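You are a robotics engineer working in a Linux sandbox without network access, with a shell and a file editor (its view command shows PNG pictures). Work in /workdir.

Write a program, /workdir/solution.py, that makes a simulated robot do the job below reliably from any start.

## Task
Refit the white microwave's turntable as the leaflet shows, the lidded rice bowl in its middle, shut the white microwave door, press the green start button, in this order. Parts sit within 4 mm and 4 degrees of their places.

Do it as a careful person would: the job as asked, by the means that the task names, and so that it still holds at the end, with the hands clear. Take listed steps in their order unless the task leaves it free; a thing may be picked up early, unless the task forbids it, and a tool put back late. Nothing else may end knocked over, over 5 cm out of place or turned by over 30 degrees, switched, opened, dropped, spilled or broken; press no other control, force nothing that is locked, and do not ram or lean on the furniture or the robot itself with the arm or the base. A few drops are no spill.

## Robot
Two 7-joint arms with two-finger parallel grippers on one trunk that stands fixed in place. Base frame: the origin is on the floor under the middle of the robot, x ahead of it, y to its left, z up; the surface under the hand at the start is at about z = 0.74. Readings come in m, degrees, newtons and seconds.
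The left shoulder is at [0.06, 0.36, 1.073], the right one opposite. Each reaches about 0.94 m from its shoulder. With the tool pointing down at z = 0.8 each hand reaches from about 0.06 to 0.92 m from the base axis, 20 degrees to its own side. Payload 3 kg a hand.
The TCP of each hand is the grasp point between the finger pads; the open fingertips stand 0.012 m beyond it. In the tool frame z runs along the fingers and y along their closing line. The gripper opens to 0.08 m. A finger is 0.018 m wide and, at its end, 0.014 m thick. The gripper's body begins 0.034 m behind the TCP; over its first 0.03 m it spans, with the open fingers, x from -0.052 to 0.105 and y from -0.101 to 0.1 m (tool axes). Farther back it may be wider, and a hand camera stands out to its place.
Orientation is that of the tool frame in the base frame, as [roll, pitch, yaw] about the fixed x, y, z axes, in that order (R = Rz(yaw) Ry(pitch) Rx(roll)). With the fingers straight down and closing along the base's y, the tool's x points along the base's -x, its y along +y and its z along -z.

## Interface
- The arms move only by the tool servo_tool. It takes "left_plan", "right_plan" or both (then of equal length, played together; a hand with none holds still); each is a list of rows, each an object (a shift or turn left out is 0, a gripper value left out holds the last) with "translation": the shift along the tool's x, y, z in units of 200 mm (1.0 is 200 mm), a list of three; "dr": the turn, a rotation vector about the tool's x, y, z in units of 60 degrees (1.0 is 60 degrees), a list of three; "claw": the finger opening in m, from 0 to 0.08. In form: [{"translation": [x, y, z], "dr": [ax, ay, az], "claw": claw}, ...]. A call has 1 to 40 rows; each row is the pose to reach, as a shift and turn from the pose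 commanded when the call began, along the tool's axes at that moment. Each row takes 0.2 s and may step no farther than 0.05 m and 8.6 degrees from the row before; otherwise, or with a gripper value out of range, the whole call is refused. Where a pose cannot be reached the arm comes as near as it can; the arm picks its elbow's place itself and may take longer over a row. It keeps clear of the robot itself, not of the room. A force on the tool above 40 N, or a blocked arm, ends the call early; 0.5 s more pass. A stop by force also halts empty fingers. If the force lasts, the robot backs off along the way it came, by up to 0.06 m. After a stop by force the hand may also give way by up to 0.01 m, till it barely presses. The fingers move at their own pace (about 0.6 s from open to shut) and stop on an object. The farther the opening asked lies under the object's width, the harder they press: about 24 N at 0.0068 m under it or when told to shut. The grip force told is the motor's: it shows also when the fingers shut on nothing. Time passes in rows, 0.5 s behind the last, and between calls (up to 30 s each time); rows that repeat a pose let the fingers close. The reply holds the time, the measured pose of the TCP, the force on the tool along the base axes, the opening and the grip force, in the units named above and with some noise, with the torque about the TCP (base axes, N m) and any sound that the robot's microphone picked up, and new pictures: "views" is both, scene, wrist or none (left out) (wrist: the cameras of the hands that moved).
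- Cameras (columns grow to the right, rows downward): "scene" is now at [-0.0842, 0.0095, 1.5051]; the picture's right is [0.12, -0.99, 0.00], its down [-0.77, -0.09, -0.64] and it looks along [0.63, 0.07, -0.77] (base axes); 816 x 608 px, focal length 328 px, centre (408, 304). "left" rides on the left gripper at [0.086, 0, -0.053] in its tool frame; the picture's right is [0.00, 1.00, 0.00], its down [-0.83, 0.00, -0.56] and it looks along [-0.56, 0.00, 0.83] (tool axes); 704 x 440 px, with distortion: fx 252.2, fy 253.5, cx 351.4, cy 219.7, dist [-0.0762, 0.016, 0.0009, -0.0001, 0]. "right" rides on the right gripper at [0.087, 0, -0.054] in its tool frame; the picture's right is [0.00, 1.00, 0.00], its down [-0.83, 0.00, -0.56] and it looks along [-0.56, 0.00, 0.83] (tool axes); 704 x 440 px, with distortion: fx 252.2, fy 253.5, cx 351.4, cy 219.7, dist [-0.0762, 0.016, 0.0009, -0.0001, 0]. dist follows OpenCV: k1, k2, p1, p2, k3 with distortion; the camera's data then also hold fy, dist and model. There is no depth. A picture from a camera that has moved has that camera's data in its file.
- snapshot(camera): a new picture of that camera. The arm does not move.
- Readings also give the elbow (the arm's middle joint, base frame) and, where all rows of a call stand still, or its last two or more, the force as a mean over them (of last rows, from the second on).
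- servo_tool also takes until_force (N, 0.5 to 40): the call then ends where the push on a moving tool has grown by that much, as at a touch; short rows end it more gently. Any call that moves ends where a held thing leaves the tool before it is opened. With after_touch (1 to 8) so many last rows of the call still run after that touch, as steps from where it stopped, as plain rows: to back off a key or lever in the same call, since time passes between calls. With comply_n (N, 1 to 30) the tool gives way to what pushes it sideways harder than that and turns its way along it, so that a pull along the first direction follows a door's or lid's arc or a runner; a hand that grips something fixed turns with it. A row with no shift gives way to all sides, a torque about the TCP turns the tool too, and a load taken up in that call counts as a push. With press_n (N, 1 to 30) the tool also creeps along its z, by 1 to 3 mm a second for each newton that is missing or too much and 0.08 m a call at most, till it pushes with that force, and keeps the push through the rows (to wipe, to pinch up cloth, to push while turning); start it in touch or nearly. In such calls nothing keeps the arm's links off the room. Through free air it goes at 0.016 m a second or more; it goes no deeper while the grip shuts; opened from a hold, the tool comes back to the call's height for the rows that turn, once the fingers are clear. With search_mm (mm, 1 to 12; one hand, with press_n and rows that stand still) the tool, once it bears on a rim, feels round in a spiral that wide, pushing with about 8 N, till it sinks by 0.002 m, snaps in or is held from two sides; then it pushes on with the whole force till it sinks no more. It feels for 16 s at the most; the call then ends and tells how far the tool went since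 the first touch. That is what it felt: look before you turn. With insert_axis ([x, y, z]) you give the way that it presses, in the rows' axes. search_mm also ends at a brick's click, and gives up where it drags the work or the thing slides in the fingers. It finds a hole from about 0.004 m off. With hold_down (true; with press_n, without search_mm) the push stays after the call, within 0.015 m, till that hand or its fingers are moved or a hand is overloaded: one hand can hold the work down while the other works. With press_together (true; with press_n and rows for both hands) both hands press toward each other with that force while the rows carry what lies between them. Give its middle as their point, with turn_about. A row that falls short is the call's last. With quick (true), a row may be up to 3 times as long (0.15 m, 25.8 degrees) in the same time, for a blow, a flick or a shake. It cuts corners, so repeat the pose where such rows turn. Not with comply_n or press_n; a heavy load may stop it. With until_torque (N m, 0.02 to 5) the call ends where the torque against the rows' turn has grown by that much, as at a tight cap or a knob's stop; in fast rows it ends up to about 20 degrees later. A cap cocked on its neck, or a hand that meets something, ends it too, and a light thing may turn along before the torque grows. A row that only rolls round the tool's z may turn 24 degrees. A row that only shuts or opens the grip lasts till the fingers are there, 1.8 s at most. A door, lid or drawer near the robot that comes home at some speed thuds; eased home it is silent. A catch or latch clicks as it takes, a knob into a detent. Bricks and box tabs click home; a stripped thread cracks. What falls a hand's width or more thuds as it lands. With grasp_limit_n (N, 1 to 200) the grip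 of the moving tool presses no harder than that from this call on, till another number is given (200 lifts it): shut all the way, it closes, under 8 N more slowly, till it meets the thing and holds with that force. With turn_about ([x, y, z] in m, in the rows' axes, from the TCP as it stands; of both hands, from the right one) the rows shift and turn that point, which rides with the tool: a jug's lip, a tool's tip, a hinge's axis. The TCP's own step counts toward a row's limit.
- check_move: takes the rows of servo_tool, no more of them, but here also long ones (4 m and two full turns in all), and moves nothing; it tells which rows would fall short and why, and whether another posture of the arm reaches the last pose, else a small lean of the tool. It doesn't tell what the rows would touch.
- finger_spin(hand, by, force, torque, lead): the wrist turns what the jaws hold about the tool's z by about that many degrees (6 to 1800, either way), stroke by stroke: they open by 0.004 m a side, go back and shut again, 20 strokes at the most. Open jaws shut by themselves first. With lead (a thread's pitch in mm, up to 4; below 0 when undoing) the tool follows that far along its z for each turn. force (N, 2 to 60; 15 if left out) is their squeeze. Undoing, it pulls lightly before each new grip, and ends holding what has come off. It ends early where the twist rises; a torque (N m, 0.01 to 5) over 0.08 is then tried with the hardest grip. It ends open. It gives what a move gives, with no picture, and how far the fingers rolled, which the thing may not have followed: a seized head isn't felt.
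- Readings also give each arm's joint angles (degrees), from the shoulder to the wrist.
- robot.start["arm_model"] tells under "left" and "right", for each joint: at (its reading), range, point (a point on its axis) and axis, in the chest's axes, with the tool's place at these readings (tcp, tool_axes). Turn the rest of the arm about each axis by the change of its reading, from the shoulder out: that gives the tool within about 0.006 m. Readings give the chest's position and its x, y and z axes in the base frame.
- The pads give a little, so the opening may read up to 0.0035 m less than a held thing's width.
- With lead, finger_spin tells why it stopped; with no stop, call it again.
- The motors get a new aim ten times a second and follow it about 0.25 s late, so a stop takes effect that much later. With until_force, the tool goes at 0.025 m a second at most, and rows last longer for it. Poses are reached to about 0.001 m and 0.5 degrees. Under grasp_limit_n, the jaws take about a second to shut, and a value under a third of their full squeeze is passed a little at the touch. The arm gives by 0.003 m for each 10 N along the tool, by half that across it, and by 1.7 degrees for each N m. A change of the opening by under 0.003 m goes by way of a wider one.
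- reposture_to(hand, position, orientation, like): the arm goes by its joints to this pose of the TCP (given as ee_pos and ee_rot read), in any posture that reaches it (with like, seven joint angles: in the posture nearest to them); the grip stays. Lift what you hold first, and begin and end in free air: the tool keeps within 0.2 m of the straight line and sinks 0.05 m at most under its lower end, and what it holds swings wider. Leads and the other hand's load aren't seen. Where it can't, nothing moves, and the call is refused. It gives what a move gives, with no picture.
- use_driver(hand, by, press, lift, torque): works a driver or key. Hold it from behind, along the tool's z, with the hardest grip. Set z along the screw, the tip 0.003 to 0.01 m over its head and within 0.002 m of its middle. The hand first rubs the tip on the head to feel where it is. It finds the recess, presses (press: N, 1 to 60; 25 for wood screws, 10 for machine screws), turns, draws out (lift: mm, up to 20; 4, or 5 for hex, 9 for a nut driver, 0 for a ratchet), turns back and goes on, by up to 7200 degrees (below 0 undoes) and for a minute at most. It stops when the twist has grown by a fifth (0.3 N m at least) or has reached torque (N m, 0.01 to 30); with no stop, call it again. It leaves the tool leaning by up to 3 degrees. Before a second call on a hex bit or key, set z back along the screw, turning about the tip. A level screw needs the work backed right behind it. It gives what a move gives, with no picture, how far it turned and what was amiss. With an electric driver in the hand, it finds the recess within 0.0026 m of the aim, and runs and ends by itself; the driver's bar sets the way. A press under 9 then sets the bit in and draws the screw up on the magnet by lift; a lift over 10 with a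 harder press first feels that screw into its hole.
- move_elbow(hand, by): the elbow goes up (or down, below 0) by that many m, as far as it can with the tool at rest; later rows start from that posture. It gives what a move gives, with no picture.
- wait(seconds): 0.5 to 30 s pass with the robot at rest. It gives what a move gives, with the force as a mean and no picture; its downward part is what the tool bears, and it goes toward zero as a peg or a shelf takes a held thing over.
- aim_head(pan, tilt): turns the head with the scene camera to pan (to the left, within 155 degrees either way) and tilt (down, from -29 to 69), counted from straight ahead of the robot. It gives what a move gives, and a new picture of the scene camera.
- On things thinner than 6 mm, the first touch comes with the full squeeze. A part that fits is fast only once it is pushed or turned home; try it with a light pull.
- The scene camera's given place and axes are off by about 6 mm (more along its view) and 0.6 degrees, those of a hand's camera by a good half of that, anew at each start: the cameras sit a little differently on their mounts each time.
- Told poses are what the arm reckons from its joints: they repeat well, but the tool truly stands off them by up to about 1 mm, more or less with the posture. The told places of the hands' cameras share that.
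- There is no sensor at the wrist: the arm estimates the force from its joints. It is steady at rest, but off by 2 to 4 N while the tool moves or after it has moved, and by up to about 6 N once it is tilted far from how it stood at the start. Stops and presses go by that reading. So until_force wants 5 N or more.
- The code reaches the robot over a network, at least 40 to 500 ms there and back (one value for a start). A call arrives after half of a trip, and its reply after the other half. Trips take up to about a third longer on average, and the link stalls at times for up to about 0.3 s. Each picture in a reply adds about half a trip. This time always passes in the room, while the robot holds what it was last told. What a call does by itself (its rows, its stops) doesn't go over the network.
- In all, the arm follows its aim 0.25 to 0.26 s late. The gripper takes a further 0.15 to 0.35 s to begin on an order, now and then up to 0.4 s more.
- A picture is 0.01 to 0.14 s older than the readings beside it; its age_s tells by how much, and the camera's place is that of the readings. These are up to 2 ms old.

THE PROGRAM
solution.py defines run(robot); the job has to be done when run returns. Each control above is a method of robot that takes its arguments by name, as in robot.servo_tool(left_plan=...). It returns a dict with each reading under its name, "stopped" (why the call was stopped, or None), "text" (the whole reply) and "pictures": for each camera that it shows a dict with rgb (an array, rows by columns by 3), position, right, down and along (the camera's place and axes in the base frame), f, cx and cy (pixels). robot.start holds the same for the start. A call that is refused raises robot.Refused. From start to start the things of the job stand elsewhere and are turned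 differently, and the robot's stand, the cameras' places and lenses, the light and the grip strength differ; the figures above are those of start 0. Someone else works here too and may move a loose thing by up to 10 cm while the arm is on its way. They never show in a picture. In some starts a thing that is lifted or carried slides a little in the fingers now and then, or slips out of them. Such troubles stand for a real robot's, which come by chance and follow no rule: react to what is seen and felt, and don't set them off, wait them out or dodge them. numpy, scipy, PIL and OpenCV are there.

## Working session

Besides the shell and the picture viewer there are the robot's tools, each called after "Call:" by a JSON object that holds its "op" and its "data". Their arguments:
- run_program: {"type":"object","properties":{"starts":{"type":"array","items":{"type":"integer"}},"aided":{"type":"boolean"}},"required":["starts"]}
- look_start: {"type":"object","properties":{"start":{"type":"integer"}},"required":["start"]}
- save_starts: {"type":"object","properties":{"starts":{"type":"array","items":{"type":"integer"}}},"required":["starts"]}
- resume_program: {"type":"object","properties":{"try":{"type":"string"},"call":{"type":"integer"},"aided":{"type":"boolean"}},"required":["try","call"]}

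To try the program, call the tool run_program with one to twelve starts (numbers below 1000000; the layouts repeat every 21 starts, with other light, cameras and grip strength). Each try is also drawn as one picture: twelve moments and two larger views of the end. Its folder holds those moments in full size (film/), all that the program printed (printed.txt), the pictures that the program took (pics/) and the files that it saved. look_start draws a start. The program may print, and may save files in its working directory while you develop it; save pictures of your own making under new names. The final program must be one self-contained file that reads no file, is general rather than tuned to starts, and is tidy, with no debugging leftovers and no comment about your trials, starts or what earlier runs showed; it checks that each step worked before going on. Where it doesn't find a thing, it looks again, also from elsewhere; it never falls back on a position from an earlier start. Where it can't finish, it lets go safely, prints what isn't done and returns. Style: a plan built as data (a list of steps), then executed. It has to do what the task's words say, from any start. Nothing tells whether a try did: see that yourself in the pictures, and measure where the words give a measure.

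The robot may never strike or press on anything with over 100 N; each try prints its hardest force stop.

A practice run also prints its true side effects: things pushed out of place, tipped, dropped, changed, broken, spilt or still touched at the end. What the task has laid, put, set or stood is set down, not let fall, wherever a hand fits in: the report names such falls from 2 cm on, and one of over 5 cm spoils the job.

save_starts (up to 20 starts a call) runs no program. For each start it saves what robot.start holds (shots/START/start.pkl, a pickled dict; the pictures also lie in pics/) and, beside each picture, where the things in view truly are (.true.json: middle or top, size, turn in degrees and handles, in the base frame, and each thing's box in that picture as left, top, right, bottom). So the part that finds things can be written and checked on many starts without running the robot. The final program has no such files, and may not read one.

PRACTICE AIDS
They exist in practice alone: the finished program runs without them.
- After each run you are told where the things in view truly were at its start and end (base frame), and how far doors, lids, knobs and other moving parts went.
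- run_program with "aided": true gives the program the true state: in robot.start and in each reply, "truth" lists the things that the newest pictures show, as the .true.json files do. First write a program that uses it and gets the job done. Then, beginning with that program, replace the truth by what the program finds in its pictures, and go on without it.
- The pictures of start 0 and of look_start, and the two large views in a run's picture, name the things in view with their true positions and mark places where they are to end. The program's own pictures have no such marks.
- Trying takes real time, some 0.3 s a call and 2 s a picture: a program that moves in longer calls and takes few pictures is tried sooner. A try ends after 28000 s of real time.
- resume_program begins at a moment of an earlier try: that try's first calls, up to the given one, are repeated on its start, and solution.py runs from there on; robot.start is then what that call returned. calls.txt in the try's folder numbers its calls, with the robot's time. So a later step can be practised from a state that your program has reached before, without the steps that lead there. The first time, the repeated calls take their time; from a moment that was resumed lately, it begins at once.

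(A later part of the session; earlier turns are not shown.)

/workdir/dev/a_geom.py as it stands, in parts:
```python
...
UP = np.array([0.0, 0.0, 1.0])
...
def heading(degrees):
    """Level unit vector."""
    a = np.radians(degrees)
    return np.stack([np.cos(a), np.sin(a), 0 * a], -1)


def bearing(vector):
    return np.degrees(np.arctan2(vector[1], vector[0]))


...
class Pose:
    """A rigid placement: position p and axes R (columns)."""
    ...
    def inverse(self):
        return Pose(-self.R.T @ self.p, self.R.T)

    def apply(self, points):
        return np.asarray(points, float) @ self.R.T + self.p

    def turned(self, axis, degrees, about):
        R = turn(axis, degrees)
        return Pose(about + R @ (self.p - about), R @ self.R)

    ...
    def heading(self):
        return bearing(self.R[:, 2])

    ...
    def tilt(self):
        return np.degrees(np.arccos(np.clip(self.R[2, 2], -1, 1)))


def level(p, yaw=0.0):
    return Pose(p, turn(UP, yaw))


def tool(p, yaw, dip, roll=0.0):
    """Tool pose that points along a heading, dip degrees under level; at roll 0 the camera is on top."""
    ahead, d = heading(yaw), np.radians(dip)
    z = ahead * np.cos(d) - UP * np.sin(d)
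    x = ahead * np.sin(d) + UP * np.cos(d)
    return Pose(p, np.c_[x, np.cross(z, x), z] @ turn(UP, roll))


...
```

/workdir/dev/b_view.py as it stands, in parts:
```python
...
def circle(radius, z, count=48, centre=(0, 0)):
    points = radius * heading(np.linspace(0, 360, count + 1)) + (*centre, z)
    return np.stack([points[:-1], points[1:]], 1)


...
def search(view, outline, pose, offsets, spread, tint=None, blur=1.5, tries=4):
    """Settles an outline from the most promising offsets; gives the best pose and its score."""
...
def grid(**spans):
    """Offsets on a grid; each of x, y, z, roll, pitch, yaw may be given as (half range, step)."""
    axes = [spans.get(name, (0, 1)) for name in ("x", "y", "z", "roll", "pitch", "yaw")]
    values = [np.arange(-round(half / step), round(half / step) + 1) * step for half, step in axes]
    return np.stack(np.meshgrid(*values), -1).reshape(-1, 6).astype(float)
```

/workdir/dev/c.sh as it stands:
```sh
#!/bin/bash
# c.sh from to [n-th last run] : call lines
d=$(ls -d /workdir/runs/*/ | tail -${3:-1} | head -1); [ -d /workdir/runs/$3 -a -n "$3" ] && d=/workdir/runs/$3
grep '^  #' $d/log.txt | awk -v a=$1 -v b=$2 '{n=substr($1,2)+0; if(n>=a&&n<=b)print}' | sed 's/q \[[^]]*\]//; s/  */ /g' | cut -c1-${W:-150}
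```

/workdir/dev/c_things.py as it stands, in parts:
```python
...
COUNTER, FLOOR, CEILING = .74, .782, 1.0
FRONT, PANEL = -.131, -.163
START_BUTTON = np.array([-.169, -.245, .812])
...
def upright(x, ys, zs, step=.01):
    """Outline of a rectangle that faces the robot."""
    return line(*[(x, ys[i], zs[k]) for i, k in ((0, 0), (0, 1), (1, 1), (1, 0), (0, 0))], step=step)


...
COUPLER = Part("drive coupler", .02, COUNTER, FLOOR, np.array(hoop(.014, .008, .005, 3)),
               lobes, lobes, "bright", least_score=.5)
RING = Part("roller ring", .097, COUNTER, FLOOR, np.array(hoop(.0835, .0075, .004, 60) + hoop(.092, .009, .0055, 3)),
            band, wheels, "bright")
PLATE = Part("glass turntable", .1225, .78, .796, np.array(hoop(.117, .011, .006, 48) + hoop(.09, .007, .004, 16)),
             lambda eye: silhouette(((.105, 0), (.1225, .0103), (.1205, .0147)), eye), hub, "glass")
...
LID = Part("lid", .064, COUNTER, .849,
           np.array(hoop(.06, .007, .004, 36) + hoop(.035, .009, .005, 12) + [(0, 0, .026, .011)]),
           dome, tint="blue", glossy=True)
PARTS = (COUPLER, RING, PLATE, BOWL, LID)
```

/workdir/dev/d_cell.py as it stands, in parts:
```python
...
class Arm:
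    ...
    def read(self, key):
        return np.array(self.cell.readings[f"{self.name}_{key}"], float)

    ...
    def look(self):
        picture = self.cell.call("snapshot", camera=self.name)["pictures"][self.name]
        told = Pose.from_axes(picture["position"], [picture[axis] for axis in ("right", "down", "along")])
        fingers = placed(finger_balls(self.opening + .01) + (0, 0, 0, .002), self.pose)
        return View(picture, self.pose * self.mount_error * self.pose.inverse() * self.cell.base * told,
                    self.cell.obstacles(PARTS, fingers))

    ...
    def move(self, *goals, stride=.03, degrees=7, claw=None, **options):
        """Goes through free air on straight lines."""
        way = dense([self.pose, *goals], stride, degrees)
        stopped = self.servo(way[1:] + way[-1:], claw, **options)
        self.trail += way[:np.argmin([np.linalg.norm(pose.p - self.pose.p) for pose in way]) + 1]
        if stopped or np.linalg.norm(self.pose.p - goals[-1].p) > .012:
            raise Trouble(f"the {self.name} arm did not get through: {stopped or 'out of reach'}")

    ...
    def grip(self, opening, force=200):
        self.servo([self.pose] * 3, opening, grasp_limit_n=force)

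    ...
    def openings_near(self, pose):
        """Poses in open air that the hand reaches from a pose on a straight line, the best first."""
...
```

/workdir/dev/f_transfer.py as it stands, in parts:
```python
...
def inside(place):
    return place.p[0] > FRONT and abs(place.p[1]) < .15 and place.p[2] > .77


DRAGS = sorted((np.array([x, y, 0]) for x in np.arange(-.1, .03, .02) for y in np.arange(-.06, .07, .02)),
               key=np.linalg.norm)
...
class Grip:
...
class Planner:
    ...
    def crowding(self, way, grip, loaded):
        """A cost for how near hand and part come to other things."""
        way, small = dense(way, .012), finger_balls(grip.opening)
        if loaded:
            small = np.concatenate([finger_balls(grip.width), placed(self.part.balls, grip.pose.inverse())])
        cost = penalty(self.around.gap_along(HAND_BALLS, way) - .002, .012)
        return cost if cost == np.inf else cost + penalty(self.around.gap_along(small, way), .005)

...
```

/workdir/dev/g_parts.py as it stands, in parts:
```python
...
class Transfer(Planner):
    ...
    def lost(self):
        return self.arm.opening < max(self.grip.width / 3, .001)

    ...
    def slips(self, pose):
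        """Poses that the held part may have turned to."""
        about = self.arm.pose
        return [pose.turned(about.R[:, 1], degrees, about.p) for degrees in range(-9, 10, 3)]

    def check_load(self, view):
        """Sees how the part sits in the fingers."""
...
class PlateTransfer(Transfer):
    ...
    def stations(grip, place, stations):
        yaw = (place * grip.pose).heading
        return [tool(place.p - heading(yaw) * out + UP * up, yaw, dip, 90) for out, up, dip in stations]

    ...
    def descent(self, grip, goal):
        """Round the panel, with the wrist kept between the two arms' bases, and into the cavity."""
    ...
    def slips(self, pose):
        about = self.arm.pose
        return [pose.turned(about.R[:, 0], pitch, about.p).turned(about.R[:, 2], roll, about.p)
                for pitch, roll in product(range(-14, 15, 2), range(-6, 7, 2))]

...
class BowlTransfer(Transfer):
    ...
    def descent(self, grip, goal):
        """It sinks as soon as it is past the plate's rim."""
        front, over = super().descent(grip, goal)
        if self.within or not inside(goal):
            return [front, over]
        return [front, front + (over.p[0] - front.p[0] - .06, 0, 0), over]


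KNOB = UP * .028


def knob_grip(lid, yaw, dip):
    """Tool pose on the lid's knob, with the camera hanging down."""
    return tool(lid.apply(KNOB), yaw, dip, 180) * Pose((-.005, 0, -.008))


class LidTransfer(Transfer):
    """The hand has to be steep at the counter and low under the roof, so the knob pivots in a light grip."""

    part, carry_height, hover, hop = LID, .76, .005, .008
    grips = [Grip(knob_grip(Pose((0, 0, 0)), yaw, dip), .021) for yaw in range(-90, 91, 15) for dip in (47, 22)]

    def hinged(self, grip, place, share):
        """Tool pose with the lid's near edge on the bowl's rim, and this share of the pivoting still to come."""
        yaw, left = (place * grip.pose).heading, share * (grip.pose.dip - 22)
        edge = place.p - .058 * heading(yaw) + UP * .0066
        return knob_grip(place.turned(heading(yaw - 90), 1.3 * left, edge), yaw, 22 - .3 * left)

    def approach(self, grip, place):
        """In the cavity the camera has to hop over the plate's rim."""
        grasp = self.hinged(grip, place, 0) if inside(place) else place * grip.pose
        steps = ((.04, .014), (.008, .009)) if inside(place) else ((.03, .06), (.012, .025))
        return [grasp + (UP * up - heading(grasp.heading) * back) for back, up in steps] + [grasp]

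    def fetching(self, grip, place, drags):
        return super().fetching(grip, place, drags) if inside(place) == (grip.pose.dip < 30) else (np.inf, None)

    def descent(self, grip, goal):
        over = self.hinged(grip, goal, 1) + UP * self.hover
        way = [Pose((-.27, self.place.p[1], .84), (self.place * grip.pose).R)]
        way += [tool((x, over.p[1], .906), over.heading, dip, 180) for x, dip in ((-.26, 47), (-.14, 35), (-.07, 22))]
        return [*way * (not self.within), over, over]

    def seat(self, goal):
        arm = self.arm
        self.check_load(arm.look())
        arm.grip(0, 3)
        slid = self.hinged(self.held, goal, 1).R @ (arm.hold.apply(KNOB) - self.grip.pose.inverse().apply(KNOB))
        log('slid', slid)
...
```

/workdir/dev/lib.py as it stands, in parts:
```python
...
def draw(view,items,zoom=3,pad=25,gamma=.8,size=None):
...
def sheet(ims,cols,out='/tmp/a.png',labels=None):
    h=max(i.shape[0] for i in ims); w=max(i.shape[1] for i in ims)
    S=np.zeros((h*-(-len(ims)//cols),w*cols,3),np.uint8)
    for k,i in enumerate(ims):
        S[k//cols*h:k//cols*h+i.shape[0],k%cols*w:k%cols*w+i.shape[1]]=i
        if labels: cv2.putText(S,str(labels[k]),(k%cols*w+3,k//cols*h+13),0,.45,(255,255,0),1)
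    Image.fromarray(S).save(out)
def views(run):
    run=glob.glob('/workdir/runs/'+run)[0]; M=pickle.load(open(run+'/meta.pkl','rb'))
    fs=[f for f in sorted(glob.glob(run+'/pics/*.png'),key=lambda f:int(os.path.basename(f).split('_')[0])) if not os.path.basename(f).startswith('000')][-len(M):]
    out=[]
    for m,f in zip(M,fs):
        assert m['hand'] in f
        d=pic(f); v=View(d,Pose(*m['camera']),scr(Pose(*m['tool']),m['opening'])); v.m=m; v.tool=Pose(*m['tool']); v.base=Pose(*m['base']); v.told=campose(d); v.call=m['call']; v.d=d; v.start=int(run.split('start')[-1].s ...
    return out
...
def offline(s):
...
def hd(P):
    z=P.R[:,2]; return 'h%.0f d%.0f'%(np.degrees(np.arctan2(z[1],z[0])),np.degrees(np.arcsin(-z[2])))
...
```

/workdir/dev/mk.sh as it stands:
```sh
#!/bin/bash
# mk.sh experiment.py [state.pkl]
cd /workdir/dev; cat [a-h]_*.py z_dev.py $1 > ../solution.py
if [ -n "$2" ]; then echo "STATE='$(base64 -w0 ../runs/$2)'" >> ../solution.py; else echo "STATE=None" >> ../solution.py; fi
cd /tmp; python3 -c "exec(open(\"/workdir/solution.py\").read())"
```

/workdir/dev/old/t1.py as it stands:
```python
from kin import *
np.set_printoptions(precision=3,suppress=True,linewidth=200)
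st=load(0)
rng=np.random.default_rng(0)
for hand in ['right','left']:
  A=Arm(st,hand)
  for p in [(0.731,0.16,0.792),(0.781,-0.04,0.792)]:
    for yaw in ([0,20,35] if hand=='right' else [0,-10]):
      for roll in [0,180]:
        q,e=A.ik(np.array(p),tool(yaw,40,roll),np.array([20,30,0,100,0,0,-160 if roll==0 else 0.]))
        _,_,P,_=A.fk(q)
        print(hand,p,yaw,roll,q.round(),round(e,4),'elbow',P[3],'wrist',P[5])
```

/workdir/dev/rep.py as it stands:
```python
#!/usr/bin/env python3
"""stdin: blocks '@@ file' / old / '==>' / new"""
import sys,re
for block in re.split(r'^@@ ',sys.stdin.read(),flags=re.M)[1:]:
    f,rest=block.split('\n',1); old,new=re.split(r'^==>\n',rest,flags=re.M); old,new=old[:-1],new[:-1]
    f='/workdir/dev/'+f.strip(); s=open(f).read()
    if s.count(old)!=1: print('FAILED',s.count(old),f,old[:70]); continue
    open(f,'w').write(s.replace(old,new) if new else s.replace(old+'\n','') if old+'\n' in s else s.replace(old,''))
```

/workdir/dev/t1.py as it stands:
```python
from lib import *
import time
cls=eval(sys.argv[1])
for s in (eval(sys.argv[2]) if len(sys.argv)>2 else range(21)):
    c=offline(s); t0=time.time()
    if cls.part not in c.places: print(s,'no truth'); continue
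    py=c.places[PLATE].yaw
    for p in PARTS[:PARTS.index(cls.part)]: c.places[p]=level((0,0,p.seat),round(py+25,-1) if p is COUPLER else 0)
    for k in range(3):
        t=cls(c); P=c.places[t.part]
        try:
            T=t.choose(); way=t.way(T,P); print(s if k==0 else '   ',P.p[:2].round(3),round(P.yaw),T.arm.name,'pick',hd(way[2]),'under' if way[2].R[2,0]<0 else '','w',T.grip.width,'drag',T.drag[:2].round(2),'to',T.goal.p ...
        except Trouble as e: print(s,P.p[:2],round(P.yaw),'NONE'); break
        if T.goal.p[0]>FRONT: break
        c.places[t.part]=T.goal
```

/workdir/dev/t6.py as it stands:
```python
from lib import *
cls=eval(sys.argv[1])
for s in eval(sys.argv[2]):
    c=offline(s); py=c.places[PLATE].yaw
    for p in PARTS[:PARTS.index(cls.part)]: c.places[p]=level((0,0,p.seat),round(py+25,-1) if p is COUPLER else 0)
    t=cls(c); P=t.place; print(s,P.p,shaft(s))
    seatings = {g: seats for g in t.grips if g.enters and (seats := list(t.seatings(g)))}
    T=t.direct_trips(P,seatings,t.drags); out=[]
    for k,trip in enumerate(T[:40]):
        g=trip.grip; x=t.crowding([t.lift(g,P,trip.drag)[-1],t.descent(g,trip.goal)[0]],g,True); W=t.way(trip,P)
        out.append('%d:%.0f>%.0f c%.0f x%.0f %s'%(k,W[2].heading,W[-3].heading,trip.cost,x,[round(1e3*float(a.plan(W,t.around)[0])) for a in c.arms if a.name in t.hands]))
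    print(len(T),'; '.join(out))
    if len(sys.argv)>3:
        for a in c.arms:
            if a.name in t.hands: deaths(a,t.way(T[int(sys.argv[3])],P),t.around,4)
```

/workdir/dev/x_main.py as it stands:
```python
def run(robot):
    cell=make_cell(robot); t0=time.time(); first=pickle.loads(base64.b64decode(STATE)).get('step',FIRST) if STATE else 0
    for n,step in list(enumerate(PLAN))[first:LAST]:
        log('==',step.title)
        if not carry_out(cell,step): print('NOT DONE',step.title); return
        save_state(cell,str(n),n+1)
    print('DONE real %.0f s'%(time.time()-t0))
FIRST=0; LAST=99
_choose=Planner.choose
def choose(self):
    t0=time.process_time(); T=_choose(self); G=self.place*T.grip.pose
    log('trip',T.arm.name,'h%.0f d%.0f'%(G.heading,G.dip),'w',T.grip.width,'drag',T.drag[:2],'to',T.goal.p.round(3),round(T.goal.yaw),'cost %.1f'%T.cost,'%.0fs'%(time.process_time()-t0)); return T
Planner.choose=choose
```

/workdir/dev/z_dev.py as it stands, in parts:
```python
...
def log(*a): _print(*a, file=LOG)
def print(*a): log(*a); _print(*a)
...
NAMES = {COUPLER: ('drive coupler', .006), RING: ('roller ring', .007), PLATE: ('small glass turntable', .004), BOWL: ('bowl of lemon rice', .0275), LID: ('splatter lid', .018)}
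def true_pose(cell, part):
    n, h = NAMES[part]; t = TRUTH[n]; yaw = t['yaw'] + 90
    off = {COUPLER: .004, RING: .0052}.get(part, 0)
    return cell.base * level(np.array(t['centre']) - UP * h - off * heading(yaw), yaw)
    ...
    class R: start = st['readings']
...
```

```bash
cd /workdir/dev && ls -la --time-style=full-iso ../runs/037_start*/ | grep -E 'state_0|log.txt|film.png' | cut -c30-; ./c.sh 176 192 2; python3 - <<'EOF'
from lib import *
A=views('037_start0'); B=views('037_start1')
ims=[draw(v,[(circle(.001,0),Pose([0,0,0]))],zoom=1,pad=5000) for v in [[v for v in A if v.m['load']=='lid'][-1],A[-1]]+[v for v in B if v.m['load']=='glass turntable'][:2]]
sheet(ims,2)
EOF
```

```text
1927 1970-01-01 00:00:00.000000000 +0000 film.png
7638 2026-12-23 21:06:12.909915836 +0000 log.txt
5878 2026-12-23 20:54:38.309658128 +0000 state_0.pkl
0343 1970-01-01 00:00:00.000000000 +0000 film.png
1217 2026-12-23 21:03:04.357924303 +0000 log.txt
5878 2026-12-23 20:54:34.011861647 +0000 state_0.pkl
 #176 r serv t372 [-0.0236 0.0029 0.9148] h-7 d15 F [-2.8 2.2 1.3] o0.0217 g4 
 #177 r serv t378 [-0.0053 0.0009 0.8872] h-6 d22 F [-1.2 0.6 7. ] o0.0217 g4 
 #178 r serv t380 [-0.0052 0.0009 0.8873] h-6 d22 F [-2. 0.9 1.8] o0.0266 g0 
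 #179 r serv t382 [-0.0442 0.0045 0.8954] h-6 d22 F [-1. 1. 1.] o0.0266 g0 
 #180 r serv t385 [-0.1641 -0.0343 0.8967] h-6 d22 F [-1.3 1.8 0.3] o0.0266 g0 
 #181 r repo t390 [-0.17 -0.0403 0.8723] h0 d20 F [-2.9 1.7 0.5] o0.0266 g0 off 4 
 #182 r serv t391 [-0.1701 0.0005 0.8716] h-0 d20 F [-1.6 0.4 0.8] o0.0266 g0 
 #183 r serv t393 [-0.1701 0.0005 0.8716] h-0 d20 F [-1. 1.4 1.3] o0.0800 g0 
 #185 r serv t395 [-0.1704 -0. 0.8717] h0 d20 F [-2. 2.2 1.2] o0.0800 g0 
 #187 r serv t398 [-0.1694 -0.0004 0.872 ] h-0 d20 F [-1.6 1.4 1.8] o0.0800 g0 
 #189 r serv t401 [-0.1697 0.0005 0.872 ] h-0 d20 F [-2.7 1.2 0.6] o0.0800 g0 
 #191 r serv t403 [-0.1703 -0.0009 0.8721] h0 d20 F [-1.7 0.3 0.8] o0.0800 g0 
```

View /tmp/a.png

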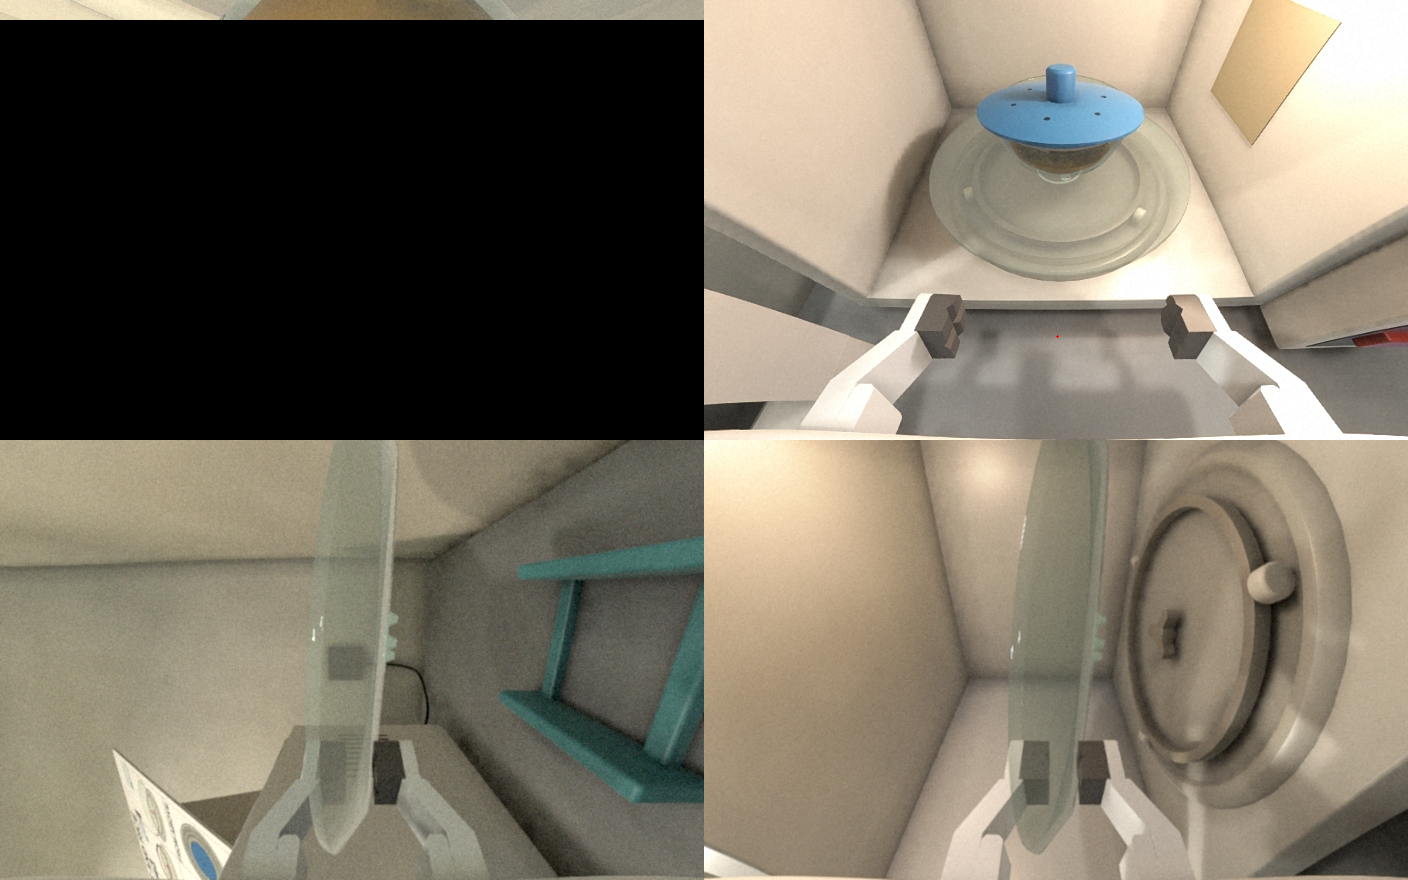

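```bash
cd /workdir/dev
python3 - <<'EOF'
import re
s=open('g_parts.py').read()
i=s.index('KNOB = UP')
s=s[:i]+'''KNOB = UP * .028


def knob_grip(yaw, dip):
    """On the lid's knob, with the camera hanging down."""
    return Grip(tool(KNOB, yaw, dip, 180) * Pose((-.005, 0, -.008)), .021)


class LidTransfer(Transfer):
    """The hand has to be steep at the counter and low in the cavity, so the knob pivots in the fingers on the way."""

    STEEP, LOW = 47, 22
    part, carry_height, hover, hop = LID, .864, .011, .011
    grips = [knob_grip(*angles) for angles in product(range(-90, 91, 15), (STEEP, LOW))]

    def approach(self, grip, place):
        """In the cavity the camera has to hop over the plate's rim."""
        grasp = place * grip.pose
        steps = ((.04, .014), (.008, .009)) if inside(place) else ((.03, .06), (.012, .025))
        return [grasp + (UP * up - heading(grasp.heading) * back) for back, up in steps] + [grasp]

    def fetching(self, grip, place, drags):
        return super().fetching(grip, place, drags) if inside(place) == (grip.pose.dip < 30) else (np.inf, None)

    def lift(self, grip, place, drag):
        up, aside, high = super().lift(grip, place, drag)
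        return [up, high] if self.within else [up, aside, aside + UP * .015]

    def lowered(self, grip):
        return knob_grip(grip.pose.heading, self.LOW)

    def seatings(self, grip):
        return super().seatings(self.lowered(grip))

    def levelling(self, grip, goal):
        """The way to the roof's lip, and the hand's swing while the lip holds the lid's far edge down."""
        if self.within:
            return [], []
        lid = level(heading((goal * grip.pose).heading) * -.046 + (FRONT, 0, CEILING - .0128), goal.yaw)
        under = lid * grip.pose
        lead = [level((-.27, self.place.p[1], .83), self.place.yaw) * grip.pose, under + (-.08, 0, -.06), under + UP * -.01]
        return lead, [under.turned(under.R[:, 1], degrees, lid.apply(KNOB))
                      for degrees in np.linspace(0, grip.pose.dip - self.LOW, 4)]

    def way(self, trip, place):
        lead, swing = self.levelling(trip.grip, trip.goal)
        low = self.lowered(trip.grip)
        return (self.approach(trip.grip, place) + self.lift(trip.grip, place, trip.drag) + lead + swing
                + self.descent(low, trip.goal) + self.approach(low, trip.goal)[::-1])

    def carry(self, goal):
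        arm = self.arm
        lead, swing = self.levelling(self.held, goal)
        if swing:
            arm.move(*lead, stride=.02, degrees=4)
            self.check_load(arm.look())
            _, swing = self.levelling(self.held, goal)
            arm.grip(0, 5)
            arm.move(*swing, stride=.003, degrees=1.5)
            arm.grip(0)
            arm.hold = swing[-1].inverse() * swing[0] * arm.hold
            arm.move(arm.pose + UP * -.1)
            self.check_load(arm.look())
        super().carry(goal)
'''
open('g_parts.py','w').write(s)
EOF
./rep.py <<'EOF'
@@ g_parts.py
            self.arm.move(*self.descent(self.held, trip.goal)[:-1], stride=.02, degrees=4)
==>
            self.carry(trip.goal)
@@ g_parts.py
    def pick_up(self, hold):
==>
    def carry(self, goal):
        self.arm.move(*self.descent(self.held, goal)[:-1], stride=.02, degrees=4)

    def pick_up(self, hold):
@@ g_parts.py
    press = .002        # how far under its place the part is aimed
==>
    press = .002        # how far under its place the part is aimed
    slide = .01         # how far it may have slid in the fingers
@@ g_parts.py
self.slips(arm.pose * arm.hold), .01, (
==>
self.slips(arm.pose * arm.hold), self.slide, (
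@@ g_parts.py
    part, hands, drags, carry_height = PLATE, ("right",), DRAGS[:1], .915
==>
    part, hands, drags, carry_height, slide = PLATE, ("right",), DRAGS[:1], .915, .003
@@ g_parts.py
        arm.grip(0, 16)
        self.check_load(arm.look())
        reach = arm.pose.R @ arm.hold.p
        short = goal + (-.014, 0, 0)
        slid = heading(bearing(reach)) * np.linalg.norm(reach) - heading(arm.pose.heading) * .1035
        arm.move(*self.stations(self.grip, short + -slid, self.LAY), stride=.003, degrees=2)
        arm.hold = arm.pose.inverse() * (short + UP * .006)
        self.check_load(arm.look())
        for beyond in ((3, 0, 0), (3, 3, 0), (3, -3, 0), (-1, -4, 0), (-1, 4, 0)):
            self.shift(goal + np.array(beyond) / 1000)
            plate = arm.pose * arm.hold
            if plate.p[2] - .095 * plate.R[0, 2] < PLATE.seat + .003:
                break
        self.shift(goal, .002)
        self.shift(goal, -.002)
==>
        arm.grip(0, 16)
        self.pivot(self.stations(self.grip, goal + (-.014, 0, 0), self.LAY[:-2]), 7)
        self.shift(goal + (.004, 0, 0))
        self.shift(goal)
        tilted, *rest = self.stations(self.grip, goal, self.LAY[-3:])
        self.pivot([pose + (arm.pose.p - tilted.p) * (1, 1, 0) for pose in rest], 2)
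        for aside in ((0, 0, 0), (3, 0, 0), (0, 3, 0), (0, -3, 0), (-3, 0, 0)):
            plate = arm.pose * arm.hold
            if plate.p[2] - .095 * plate.R[0, 2] < PLATE.seat + .003:
                break
            self.shift(goal + np.array(aside) / 1000)
        self.shift(goal)
@@ g_parts.py
        """The plate lands short, where it cannot squeeze the ring out, and slides on over the coupler till it drops."""
==>
        """The plate lands short, where it cannot squeeze the ring out, and slides on, tilted, over the coupler.

        That pushes the ring to the back of its track; the plate goes as far past its place and draws the ring back.
        """
@@ g_parts.py
    def shift(self, goal, rise=0):
        """Slides the plate, which rests on its far side, to a place."""
        arm = self.arm
        arm.move(arm.pose + (*(goal.p - (arm.pose * arm.hold).p)[:2], rise), stride=.002)
        self.check_load(arm.look())
==>
    def shift(self, goal):
        """Slides the plate, which rests on its far side, to a place."""
        arm = self.arm
        arm.move(arm.pose + (goal.p - (arm.pose * arm.hold).p) * (1, 1, 0), stride=.002)
        self.check_load(arm.look())

    def pivot(self, way, tilt):
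        """Lowers the plate's near side till this tilt is left."""
        arm = self.arm
        arm.move(*way, stride=.003, degrees=2)
        yaw = self.grip.pose.heading
        arm.hold = tool(self.grip.pose.p, yaw, arm.pose.dip - tilt, 90).inverse()
        self.check_load(arm.look())
@@ g_parts.py
        if self.lost() or score
==>
        if part is PLATE and inside(seen): log('    ring', (true_pose(self.cell, RING).p * 1e3).round(1)[:2], 'coupler', round(true_pose(self.cell, COUPLER).yaw), 'F', arm.read('wrist_force').round(1)) if TRUTH else 0
        if self.lost() or score
@@ d_cell.py
        for pose in self.openings_near(way[0]):
==>
        for pose in (*self.openings_near(way[0]), way[0]):
@@ z_dev.py
    return 'ERR %s %.0f true %s yaw %.0f tilt %s%s' % (((P.p - T.p) * 1e3).round(1)
==>
    h = UP * NAMES[part][1]
    return 'ERR %s %.0f true %s yaw %.0f tilt %s%s' % (((P.apply(h) - T.apply(h)) * 1e3).round(1)
EOF
python3 - <<'EOF'
from lib import *
c=offline(0)
for p in PARTS[:4]: c.places[p]=level((0,0,p.seat))
t=LidTransfer(c); g=knob_grip(0,47); print([hd(P) for P in t.levelling(g,level((0,0,.849)))[1]])
EOF
python3 t1.py LidTransfer
```

```text
['h0 d47', 'h-0 d55', 'h-0 d64', 'h-0 d72']
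0 [-0.206 -0.272] 5 right pick h-10 d47 under w 0.021 drag [-0.04  0.  ] to [0. 0.] 0 h-15 d22 cost 9.1 [0.01] gap 4.6 3.0 3s
1 [-0.187 -0.272] -3 NONE
2 [-0.228 -0.273] 6 left pick h51 d47 under w 0.021 drag [-0.02  0.  ] to [0. 0.] -30 h15 d22 cost 6.8 [0.013] gap 10.4 3.0 2s
3 [-0.192 -0.275] -7 left pick h-7 d47 under w 0.021 drag [-0.04  0.  ] to [0. 0.] 10 h10 d22 cost 10.0 [0.023] gap 4.6 3.5 3s
4 [-0.217 -0.276] -3 left pick h42 d47 under w 0.021 drag [-0.02  0.  ] to [0. 0.] -30 h15 d22 cost 7.3 [0.013] gap 8.7 3.0 2s
5 [-0.223 -0.271] -8 right pick h-23 d47 under w 0.021 drag [-0.02  0.  ] to [0. 0.] 20 h5 d22 cost 7.0 [0.023] gap 4.6 3.9 2s
6 [-0.236 -0.276] 8 right pick h-37 d47 under w 0.021 drag [0. 0.] to [0. 0.] 50 h5 d22 cost 7.2 [0.013] gap 4.6 3.9 2s
7 [-0.225 -0.267] 0 right pick h-30 d47 under w 0.021 drag [-0.02  0.  ] to [0. 0.] 40 h10 d22 cost 8.7 [0.008] gap 4.6 3.5 3s
8 [-0.223 -0.28 ] -4 left pick h-19 d47 under w 0.021 drag [-0.02  0.  ] to [0. 0.] 20 h5 d22 cost 8.7 [0.011] gap 4.6 3.9 3s
9 [-0.236 -0.262] 0 left pick h-15 d47 under w 0.021 drag [0. 0.] to [0. 0.] 20 h5 d22 cost 8.4 [0.011] gap 4.6 3.9 4s
10 [-0.223 -0.282] -10 left pick h50 d47 under w 0.021 drag [-0.02  0.  ] to [0. 0.] -50 h10 d22 cost 8.4 [0.006] gap 8.1 3.5 3s
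11 [-0.229 -0.275] 6 right pick h-39 d47 under w 0.021 drag [-0.02  0.  ] to [0. 0.] 40 h-5 d22 cost 7.0 [0.024] gap 4.6 3.9 3s
12 [-0.232 -0.289] -3 NONE
13 [-0.203 -0.287] -6 left pick h-21 d47 under w 0.021 drag [-0.04  0.  ] to [0. 0.] 20 h5 d22 cost 8.9 [0.01] gap 4.6 3.9 3s
14 [-0.223 -0.28 ] 2 left pick h-28 d47 under w 0.021 drag [-0.02  0.  ] to [0. 0.] 30 h-0 d22 cost 8.0 [0.014] gap 4.6 4.1 3s
15 [-0.179 -0.298] 14 NONE
16 [-0.198 -0.272] -5 left pick h-5 d47 under w 0.021 drag [-0.04  0.  ] to [0. 0.] 0 h0 d22 cost 8.3 [0.018] gap 4.6 4.1 2s
17 [-0.171 -0.288] -4 NONE
18 [-0.187 -0.277] 7 NONE
19 [-0.202 -0.272] -1 right pick h-16 d47 under w 0.021 drag [-0.04  0.  ] to [0. 0.] 10 h-5 d22 cost 8.4 [0.008] gap 4.6 3.9 2s
20 [-0.208 -0.287] 0 NONE
```

```bash
cd /workdir/dev && sed -i 's/np.linspace(0, grip.pose.dip - self.LOW, 4)/np.linspace(0, self.LOW - grip.pose.dip, 4)/' g_parts.py && python3 t1.py LidTransfer | cut -c1-130 | sed 's/under w 0.021//; s/to \[0. 0.\]//'
```

```text
0 [-0.206 -0.272] 5 right pick h-10 d47  drag [-0.04  0.  ]  0 h-15 d22 cost 8.3 [0.016] gap 4.6 3.0 3s
1 [-0.187 -0.272] -3 NONE
2 [-0.228 -0.273] 6 left pick h51 d47  drag [-0.02  0.  ]  -40 h5 d22 cost 6.2 [0.01] gap 10.4 3.9 1s
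3 [-0.192 -0.275] -7 right pick h-7 d47  drag [-0.04  0.  ]  0 h0 d22 cost 9.7 [0.007] gap 4.6 4.1 2s
4 [-0.217 -0.276] -3 left pick h42 d47  drag [-0.02  0.  ]  -40 h5 d22 cost 6.7 [0.01] gap 8.7 3.9 1s
5 [-0.223 -0.271] -8 right pick h-23 d47  drag [-0.02  0.  ]  20 h5 d22 cost 7.0 [0.023] gap 4.6 3.9 2s
6 [-0.236 -0.276] 8 right pick h-37 d47  drag [0. 0.]  50 h5 d22 cost 6.9 [0.017] gap 4.6 3.9 2s
7 [-0.225 -0.267] 0 right pick h-30 d47  drag [-0.02  0.  ]  40 h10 d22 cost 8.7 [0.008] gap 4.6 3.5 3s
8 [-0.223 -0.28 ] -4 left pick h-19 d47  drag [-0.02  0.  ]  20 h5 d22 cost 8.7 [0.011] gap 4.6 3.9 3s
9 [-0.236 -0.262] 0 right pick h-15 d47  drag [0. 0.]  20 h5 d22 cost 8.1 [0.007] gap 4.6 3.9 3s
10 [-0.223 -0.282] -10 right pick h-25 d47  drag [-0.02  0.  ]  0 h-15 d22 cost 8.1 [0.016] gap 4.6 3.0 2s
11 [-0.229 -0.275] 6 right pick h-39 d47  drag [-0.02  0.  ]  40 h-5 d22 cost 7.0 [0.024] gap 4.6 3.9 2s
12 [-0.232 -0.289] -3 right pick h-18 d47  drag [0. 0.]  0 h-15 d22 cost 12.3 [0.001] gap 4.6 3.0 2s
13 [-0.203 -0.287] -6 left pick h-21 d47  drag [-0.04  0.  ]  20 h5 d22 cost 8.9 [0.01] gap 4.6 3.9 3s
14 [-0.223 -0.28 ] 2 left pick h-28 d47  drag [-0.02  0.  ]  30 h-0 d22 cost 8.1 [0.014] gap 4.6 4.1 3s
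15 [-0.179 -0.298] 14 NONE
16 [-0.198 -0.272] -5 left pick h-5 d47  drag [-0.04  0.  ]  0 h0 d22 cost 8.3 [0.018] gap 4.6 4.1 2s
17 [-0.171 -0.288] -4 NONE
18 [-0.187 -0.277] 7 NONE
19 [-0.202 -0.272] -1 right pick h-16 d47  drag [-0.04  0.  ]  10 h-5 d22 cost 7.2 [0.019] gap 4.6 3.9 1s
20 [-0.208 -0.287] 0 NONE
```

```bash
cd /workdir/dev && ./rep.py <<'EOF'
@@ f_transfer.py
    def descent(self, grip, goal):
==>
    def passage(self, grip, goal):
        return []

    def descent(self, grip, goal):
@@ f_transfer.py
        return (self.approach(trip.grip, place) + self.lift(trip.grip, place, trip.drag)
                + self.descent(trip.grip, trip.goal) + self.approach(trip.grip, trip.goal)[::-1])
==>
        grip, goal = trip.grip, trip.goal
        return (self.approach(grip, place) + self.lift(grip, place, trip.drag) + self.passage(grip, goal)
                + self.descent(grip, goal) + self.approach(grip, goal)[::-1])
@@ f_transfer.py
                crossing = [self.lift(grip, place, trip.drag)[-1], self.descent(grip, trip.goal)[0]]
                cost += self.crowding(crossing, grip, True) / 2
==>
                onward = self.passage(grip, trip.goal) + self.descent(grip, trip.goal)
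                cost += self.crowding([self.lift(grip, place, trip.drag)[-1], onward[0]], grip, True) / 2
@@ g_parts.py
        grasp = place * grip.pose
        steps = ((.04, .014)
==>
        grasp = place * (self.lowered(grip) if inside(place) else grip).pose
        steps = ((.04, .014)
@@ g_parts.py
        return knob_grip(grip.pose.heading, self.LOW)
==>
        return grip if grip.pose.dip < 35 else knob_grip(grip.pose.heading, self.LOW)
@@ g_parts.py
    def way(self, trip, place):
        lead, swing = self.levelling(trip.grip, trip.goal)
        low = self.lowered(trip.grip)
        return (self.approach(trip.grip, place) + self.lift(trip.grip, place, trip.drag) + lead + swing
                + self.descent(low, trip.goal) + self.approach(low, trip.goal)[::-1])
==>
    def passage(self, grip, goal):
        lead, swing = self.levelling(grip, goal)
        return lead + swing

    def descent(self, grip, goal):
        return super().descent(self.lowered(grip), goal)
EOF
python3 t1.py LidTransfer '[1,12,15,17,18,20]' | cut -c1-130 | sed 's/under w 0.021//; s/to \[0. 0.\]//'; python3 t6.py LidTransfer '[12,20]' 0 | cut -c1-400
```

```text
1 [-0.187 -0.272] -3 right pick h-18 d47  drag [-0.04 -0.04]  0 h-15 d22 cost 9.4 [0.016] gap 4.6 3.0 3s
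12 [-0.232 -0.289] -3 right pick h-18 d47  drag [0. 0.]  0 h-15 d22 cost 11.4 [0.001] gap 4.6 3.0 3s
15 [-0.179 -0.298] 14 NONE
17 [-0.171 -0.288] -4 right pick h11 d47  drag [-0.04 -0.04]  -20 h-5 d22 cost 14.6 [0.0] gap 4.0 3.9 3s
18 [-0.187 -0.277] 7 left pick h7 d47  drag [-0.04 -0.04]  10 h10 d22 cost 9.1 [0.023] gap 4.6 3.5 2s
20 [-0.208 -0.287] 0 right pick h-15 d47  drag [-0.02 -0.02]  0 h-15 d22 cost 11.9 [0.0] gap 4.6 3.0 3s
12 [-0.232 -0.289  0.74 ] [0.681 0.11  0.   ]
31 0:42>5 c4 xinf [0, 0]; 1:42>-5 c4 xinf [0, 0]; 2:42>15 c5 xinf [0, 0]; 3:42>-15 c5 xinf [0, 0]; 4:57>0 c5 xinf [0, 0]; 5:57>10 c6 xinf [0, 0]; 6:57>-10 c6 xinf [0, 0]; 7:-3>0 c7 xinf [0, 0]; 8:-33>-0 c7 xinf [0, 0]; 9:27>0 c7 xinf [0, 0]; 10:-18>-5 c7 xinf [0, 0]; 11:12>5 c7 xinf [0, 0]; 12:-18>5 c7 xinf [0, 0]; 13:12>-5 c7 xinf [0, 0]; 14:87>0 c7 xinf [0, 0]; 15:72>5 c7 xinf [0, 0]; 16:72>-5 c
left alive 0 of 23
   14/65 [-0.19 -0.    0.9 ] q[-58, -72, 113, 157, 16, -26, 76] link 0 [-0.75 -0.05  1.1 ]
   14/65 [-0.19 -0.    0.9 ] q[122, 71, -66, 156, 19, -27, 73] link 0 [-0.75 -0.05  1.1 ]
   14/65 [-0.19 -0.    0.9 ] q[125, 78, -73, 157, -2, -26, 94] link 0 [-0.75 -0.05  1.07]
   15/65 [-0.21 -0.    0.9 ] q[124, 68, -63, 158, 29, -26, 66] link 0 [-0.76 -0.05  1.12]
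right alive 0 of 21
   14/65 [-0.19 -0.    0.9 ] q[125, 77, -71, 130, 6, -8, 83] link 1 [-0.76 -0.17  1.07]
   14/65 [-0.19 -0.    0.9 ] q[125, 77, -70, 130, 11, -7, 79] link 1 [-0.76 -0.17  1.07]
   14/65 [-0.19 -0.    0.9 ] q[125, 78, -68, 128, 25, -7, 66] link 1 [-0.76 -0.17  1.06]
   14/65 [-0.19 -0.    0.9 ] q[129, 91, -68, 120, 80, 4, 23] link 1 [-0.77 -0.19  0.99]
20 [-0.208 -0.287  0.74 ] [0.681 0.11  0.   ]
31 0:30>0 c7 xinf [0, 0]; 1:0>0 c7 xinf [0, 0]; 2:45>5 c7 xinf [0, 0]; 3:45>-5 c7 xinf [0, 0]; 4:60>0 c7 xinf [0, 0]; 5:-15>-5 c7 xinf [0, 0]; 6:15>5 c7 xinf [0, 0]; 7:-15>5 c7 xinf [0, 0]; 8:15>-5 c7 xinf [0, 0]; 9:90>0 c7 xinf [0, 0]; 10:75>5 c7 xinf [0, 0]; 11:75>-5 c7 xinf [0, 0]; 12:30>10 c7 xinf [0, 0]; 13:30>-10 c7 xinf [0, 0]; 14:0>-10 c7 xinf [0, 0]; 15:0>10 c7 xinf [0, 0]; 16:60>10 c8 xi
left alive 0 of 17
   3/66 [-0.01  0.    0.88] q[66, 38, -43, 114, -142, 25, -179] link 12 [-0.16 -0.01  1.04]
   3/66 [-0.01  0.    0.88] q[65, 38, -42, 114, -142, 26, -181] link 11 [-0.16  0.04  1.04]
   3/66 [-0.01  0.    0.88] q[72, 43, -50, 113, -144, 22, -172] link 12 [-0.17 -0.02  1.04]
   13/66 [-0.17  0.    0.9 ] q[129, 90, -69, 136, 153, 11, -50] link 0 [-0.77 -0.03  1.  ]
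right alive 0 of 16
   14/66 [-0.19  0.    0.9 ] q[-55, -74, 106, 127, -18, 0, 104] link 1 [-0.75 -0.17  1.09]
   14/66 [-0.19  0.    0.9 ] q[-49, -97, 108, 120, 71, 13, 37] link 0 [-0.76 -0.17  1.06]
   14/66 [-0.19  0.    0.9 ] q[124, 73, -74, 127, -24, 1, 110] link 1 [-0.75 -0.17  1.1 ]
   14/66 [-0.19  0.    0.9 ] q[124, 74, -74, 127, -21, 1, 107] link 1 [-0.75 -0.17  1.09]
```

```bash
cd /workdir/dev && ./rep.py <<'EOF'
@@ g_parts.py
        return super().descent(self.lowered(grip), goal)
==>
        over = goal * self.lowered(grip).pose + UP * self.hover
        return [over + (-.172, 0, .1), over + (-.13, 0, .01), over + (-.1, 0, 0)] * (not self.within) + [over, over]
@@ g_parts.py
            arm.move(arm.pose + UP * -.1)
==>
            arm.move(arm.pose + UP * -.03)
@@ g_parts.py
under + (-.08, 0, -.06), under
==>
under + (-.04, 0, -.06), under
@@ g_parts.py
        lead = [level((-.27, self.place.p[1], .83), self.place.yaw) * grip.pose, under + (-.04, 0, -.06), under + UP * -.01]
==>
        lead = [level((-.27, self.place.p[1], .83), self.place.yaw) * grip.pose,
                under + (-.08, -.06, -.06), under + UP * -.01]
EOF
python3 t1.py LidTransfer | cut -c1-130 | sed 's/under w 0.021//; s/to \[0. 0.\]//; s/gap.*//'
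```

```text
0 [-0.206 -0.272] 5 right pick h-25 d47  drag [-0.04  0.  ]  30 h-0 d22 cost 7.0 [0.026] 
1 [-0.187 -0.272] -3 right pick h-18 d47  drag [-0.04 -0.04]  10 h-5 d22 cost 8.3 [0.027] 
2 [-0.228 -0.273] 6 left pick h51 d47  drag [-0.02  0.  ]  -40 h5 d22 cost 5.9 [0.011] 
3 [-0.192 -0.275] -7 right pick h-7 d47  drag [-0.04  0.  ]  10 h10 d22 cost 7.9 [0.022] 
4 [-0.217 -0.276] -3 left pick h42 d47  drag [-0.02  0.  ]  -40 h5 d22 cost 6.4 [0.011] 
5 [-0.223 -0.271] -8 right pick h-38 d47  drag [-0.02  0.  ]  30 h-0 d22 cost 6.9 [0.031] 
6 [-0.236 -0.276] 8 right pick h-37 d47  drag [0. 0.]  40 h-5 d22 cost 6.8 [0.031] 
7 [-0.225 -0.267] 0 right pick h-30 d47  drag [-0.02  0.  ]  30 h-0 d22 cost 6.8 [0.021] 
8 [-0.223 -0.28 ] -4 left pick h41 d47  drag [-0.02  0.  ]  -40 h5 d22 cost 5.5 [0.015] 
9 [-0.236 -0.262] 0 right pick h-30 d47  drag [0. 0.]  30 h-0 d22 cost 6.6 [0.021] 
10 [-0.223 -0.282] -10 right pick h-10 d47  drag [-0.02  0.  ]  0 h0 d22 cost 6.8 [0.022] 
11 [-0.229 -0.275] 6 right pick h-39 d47  drag [-0.02  0.  ]  40 h-5 d22 cost 7.0 [0.031] 
12 [-0.232 -0.289] -3 left pick h42 d47  drag [0. 0.]  -40 h5 d22 cost 6.2 [0.007] 
13 [-0.203 -0.287] -6 right pick h-21 d47  drag [-0.04  0.  ]  10 h-5 d22 cost 7.4 [0.013] 
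14 [-0.223 -0.28 ] 2 left pick h-28 d47  drag [-0.02  0.  ]  30 h-0 d22 cost 7.8 [0.026] 
15 [-0.179 -0.298] 14 left pick h-1 d47  drag [-0.04 -0.02]  20 h5 d22 cost 9.9 [0.008] 
16 [-0.198 -0.272] -5 left pick h-5 d47  drag [-0.04  0.  ]  0 h0 d22 cost 8.3 [0.021] 
17 [-0.171 -0.288] -4 NONE
18 [-0.187 -0.277] 7 left pick h7 d47  drag [-0.04 -0.04]  10 h10 d22 cost 9.1 [0.025] 
19 [-0.202 -0.272] -1 right pick h-16 d47  drag [-0.04  0.  ]  10 h-5 d22 cost 7.2 [0.026] 
20 [-0.208 -0.287] 0 right pick h-30 d47  drag [-0.02 -0.02]  20 h-10 d22 cost 8.3 [0.015] 
```

```bash
cd /workdir/dev && ./rep.py <<'EOF'
@@ c_things.py
SHAFT_TOP = 
==>
BUTTON_OUTLINE = upright(START_BUTTON[0], (-.228, -.262), (.823, .801), .002)
SHAFT_TOP = 
EOF
python3 - <<'EOF'
from lib import *
v=[v for v in views('036*') if v.call==229][0]
for o in (BUTTON_OUTLINE,BUTTON_OUTLINE[:,::-1],upright(START_BUTTON[0], (-.229, -.261), (.822, .802), .002)):
    span=(.01,.001); P,s=search(v,o,Pose((0,0,0)),grid(y=span,z=span),(0,.002,.002,0,0,0),'green'); print(P.p,s)
EOF
./mk.sh x_main.py
```

```text
[0.     0.0008 0.0038] 0.5718800836641874
[0.     0.0009 0.    ] 0.23372874666737126
[ 0.      0.0011 -0.0007] 0.552756059771547
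```

```bash
cd /workdir/dev && sed -i 's/(-.228, -.262), (.823, .801)/(-.229, -.261), (.824, .802)/' c_things.py && ./mk.sh x_main.py
```

```text
(no output)
```

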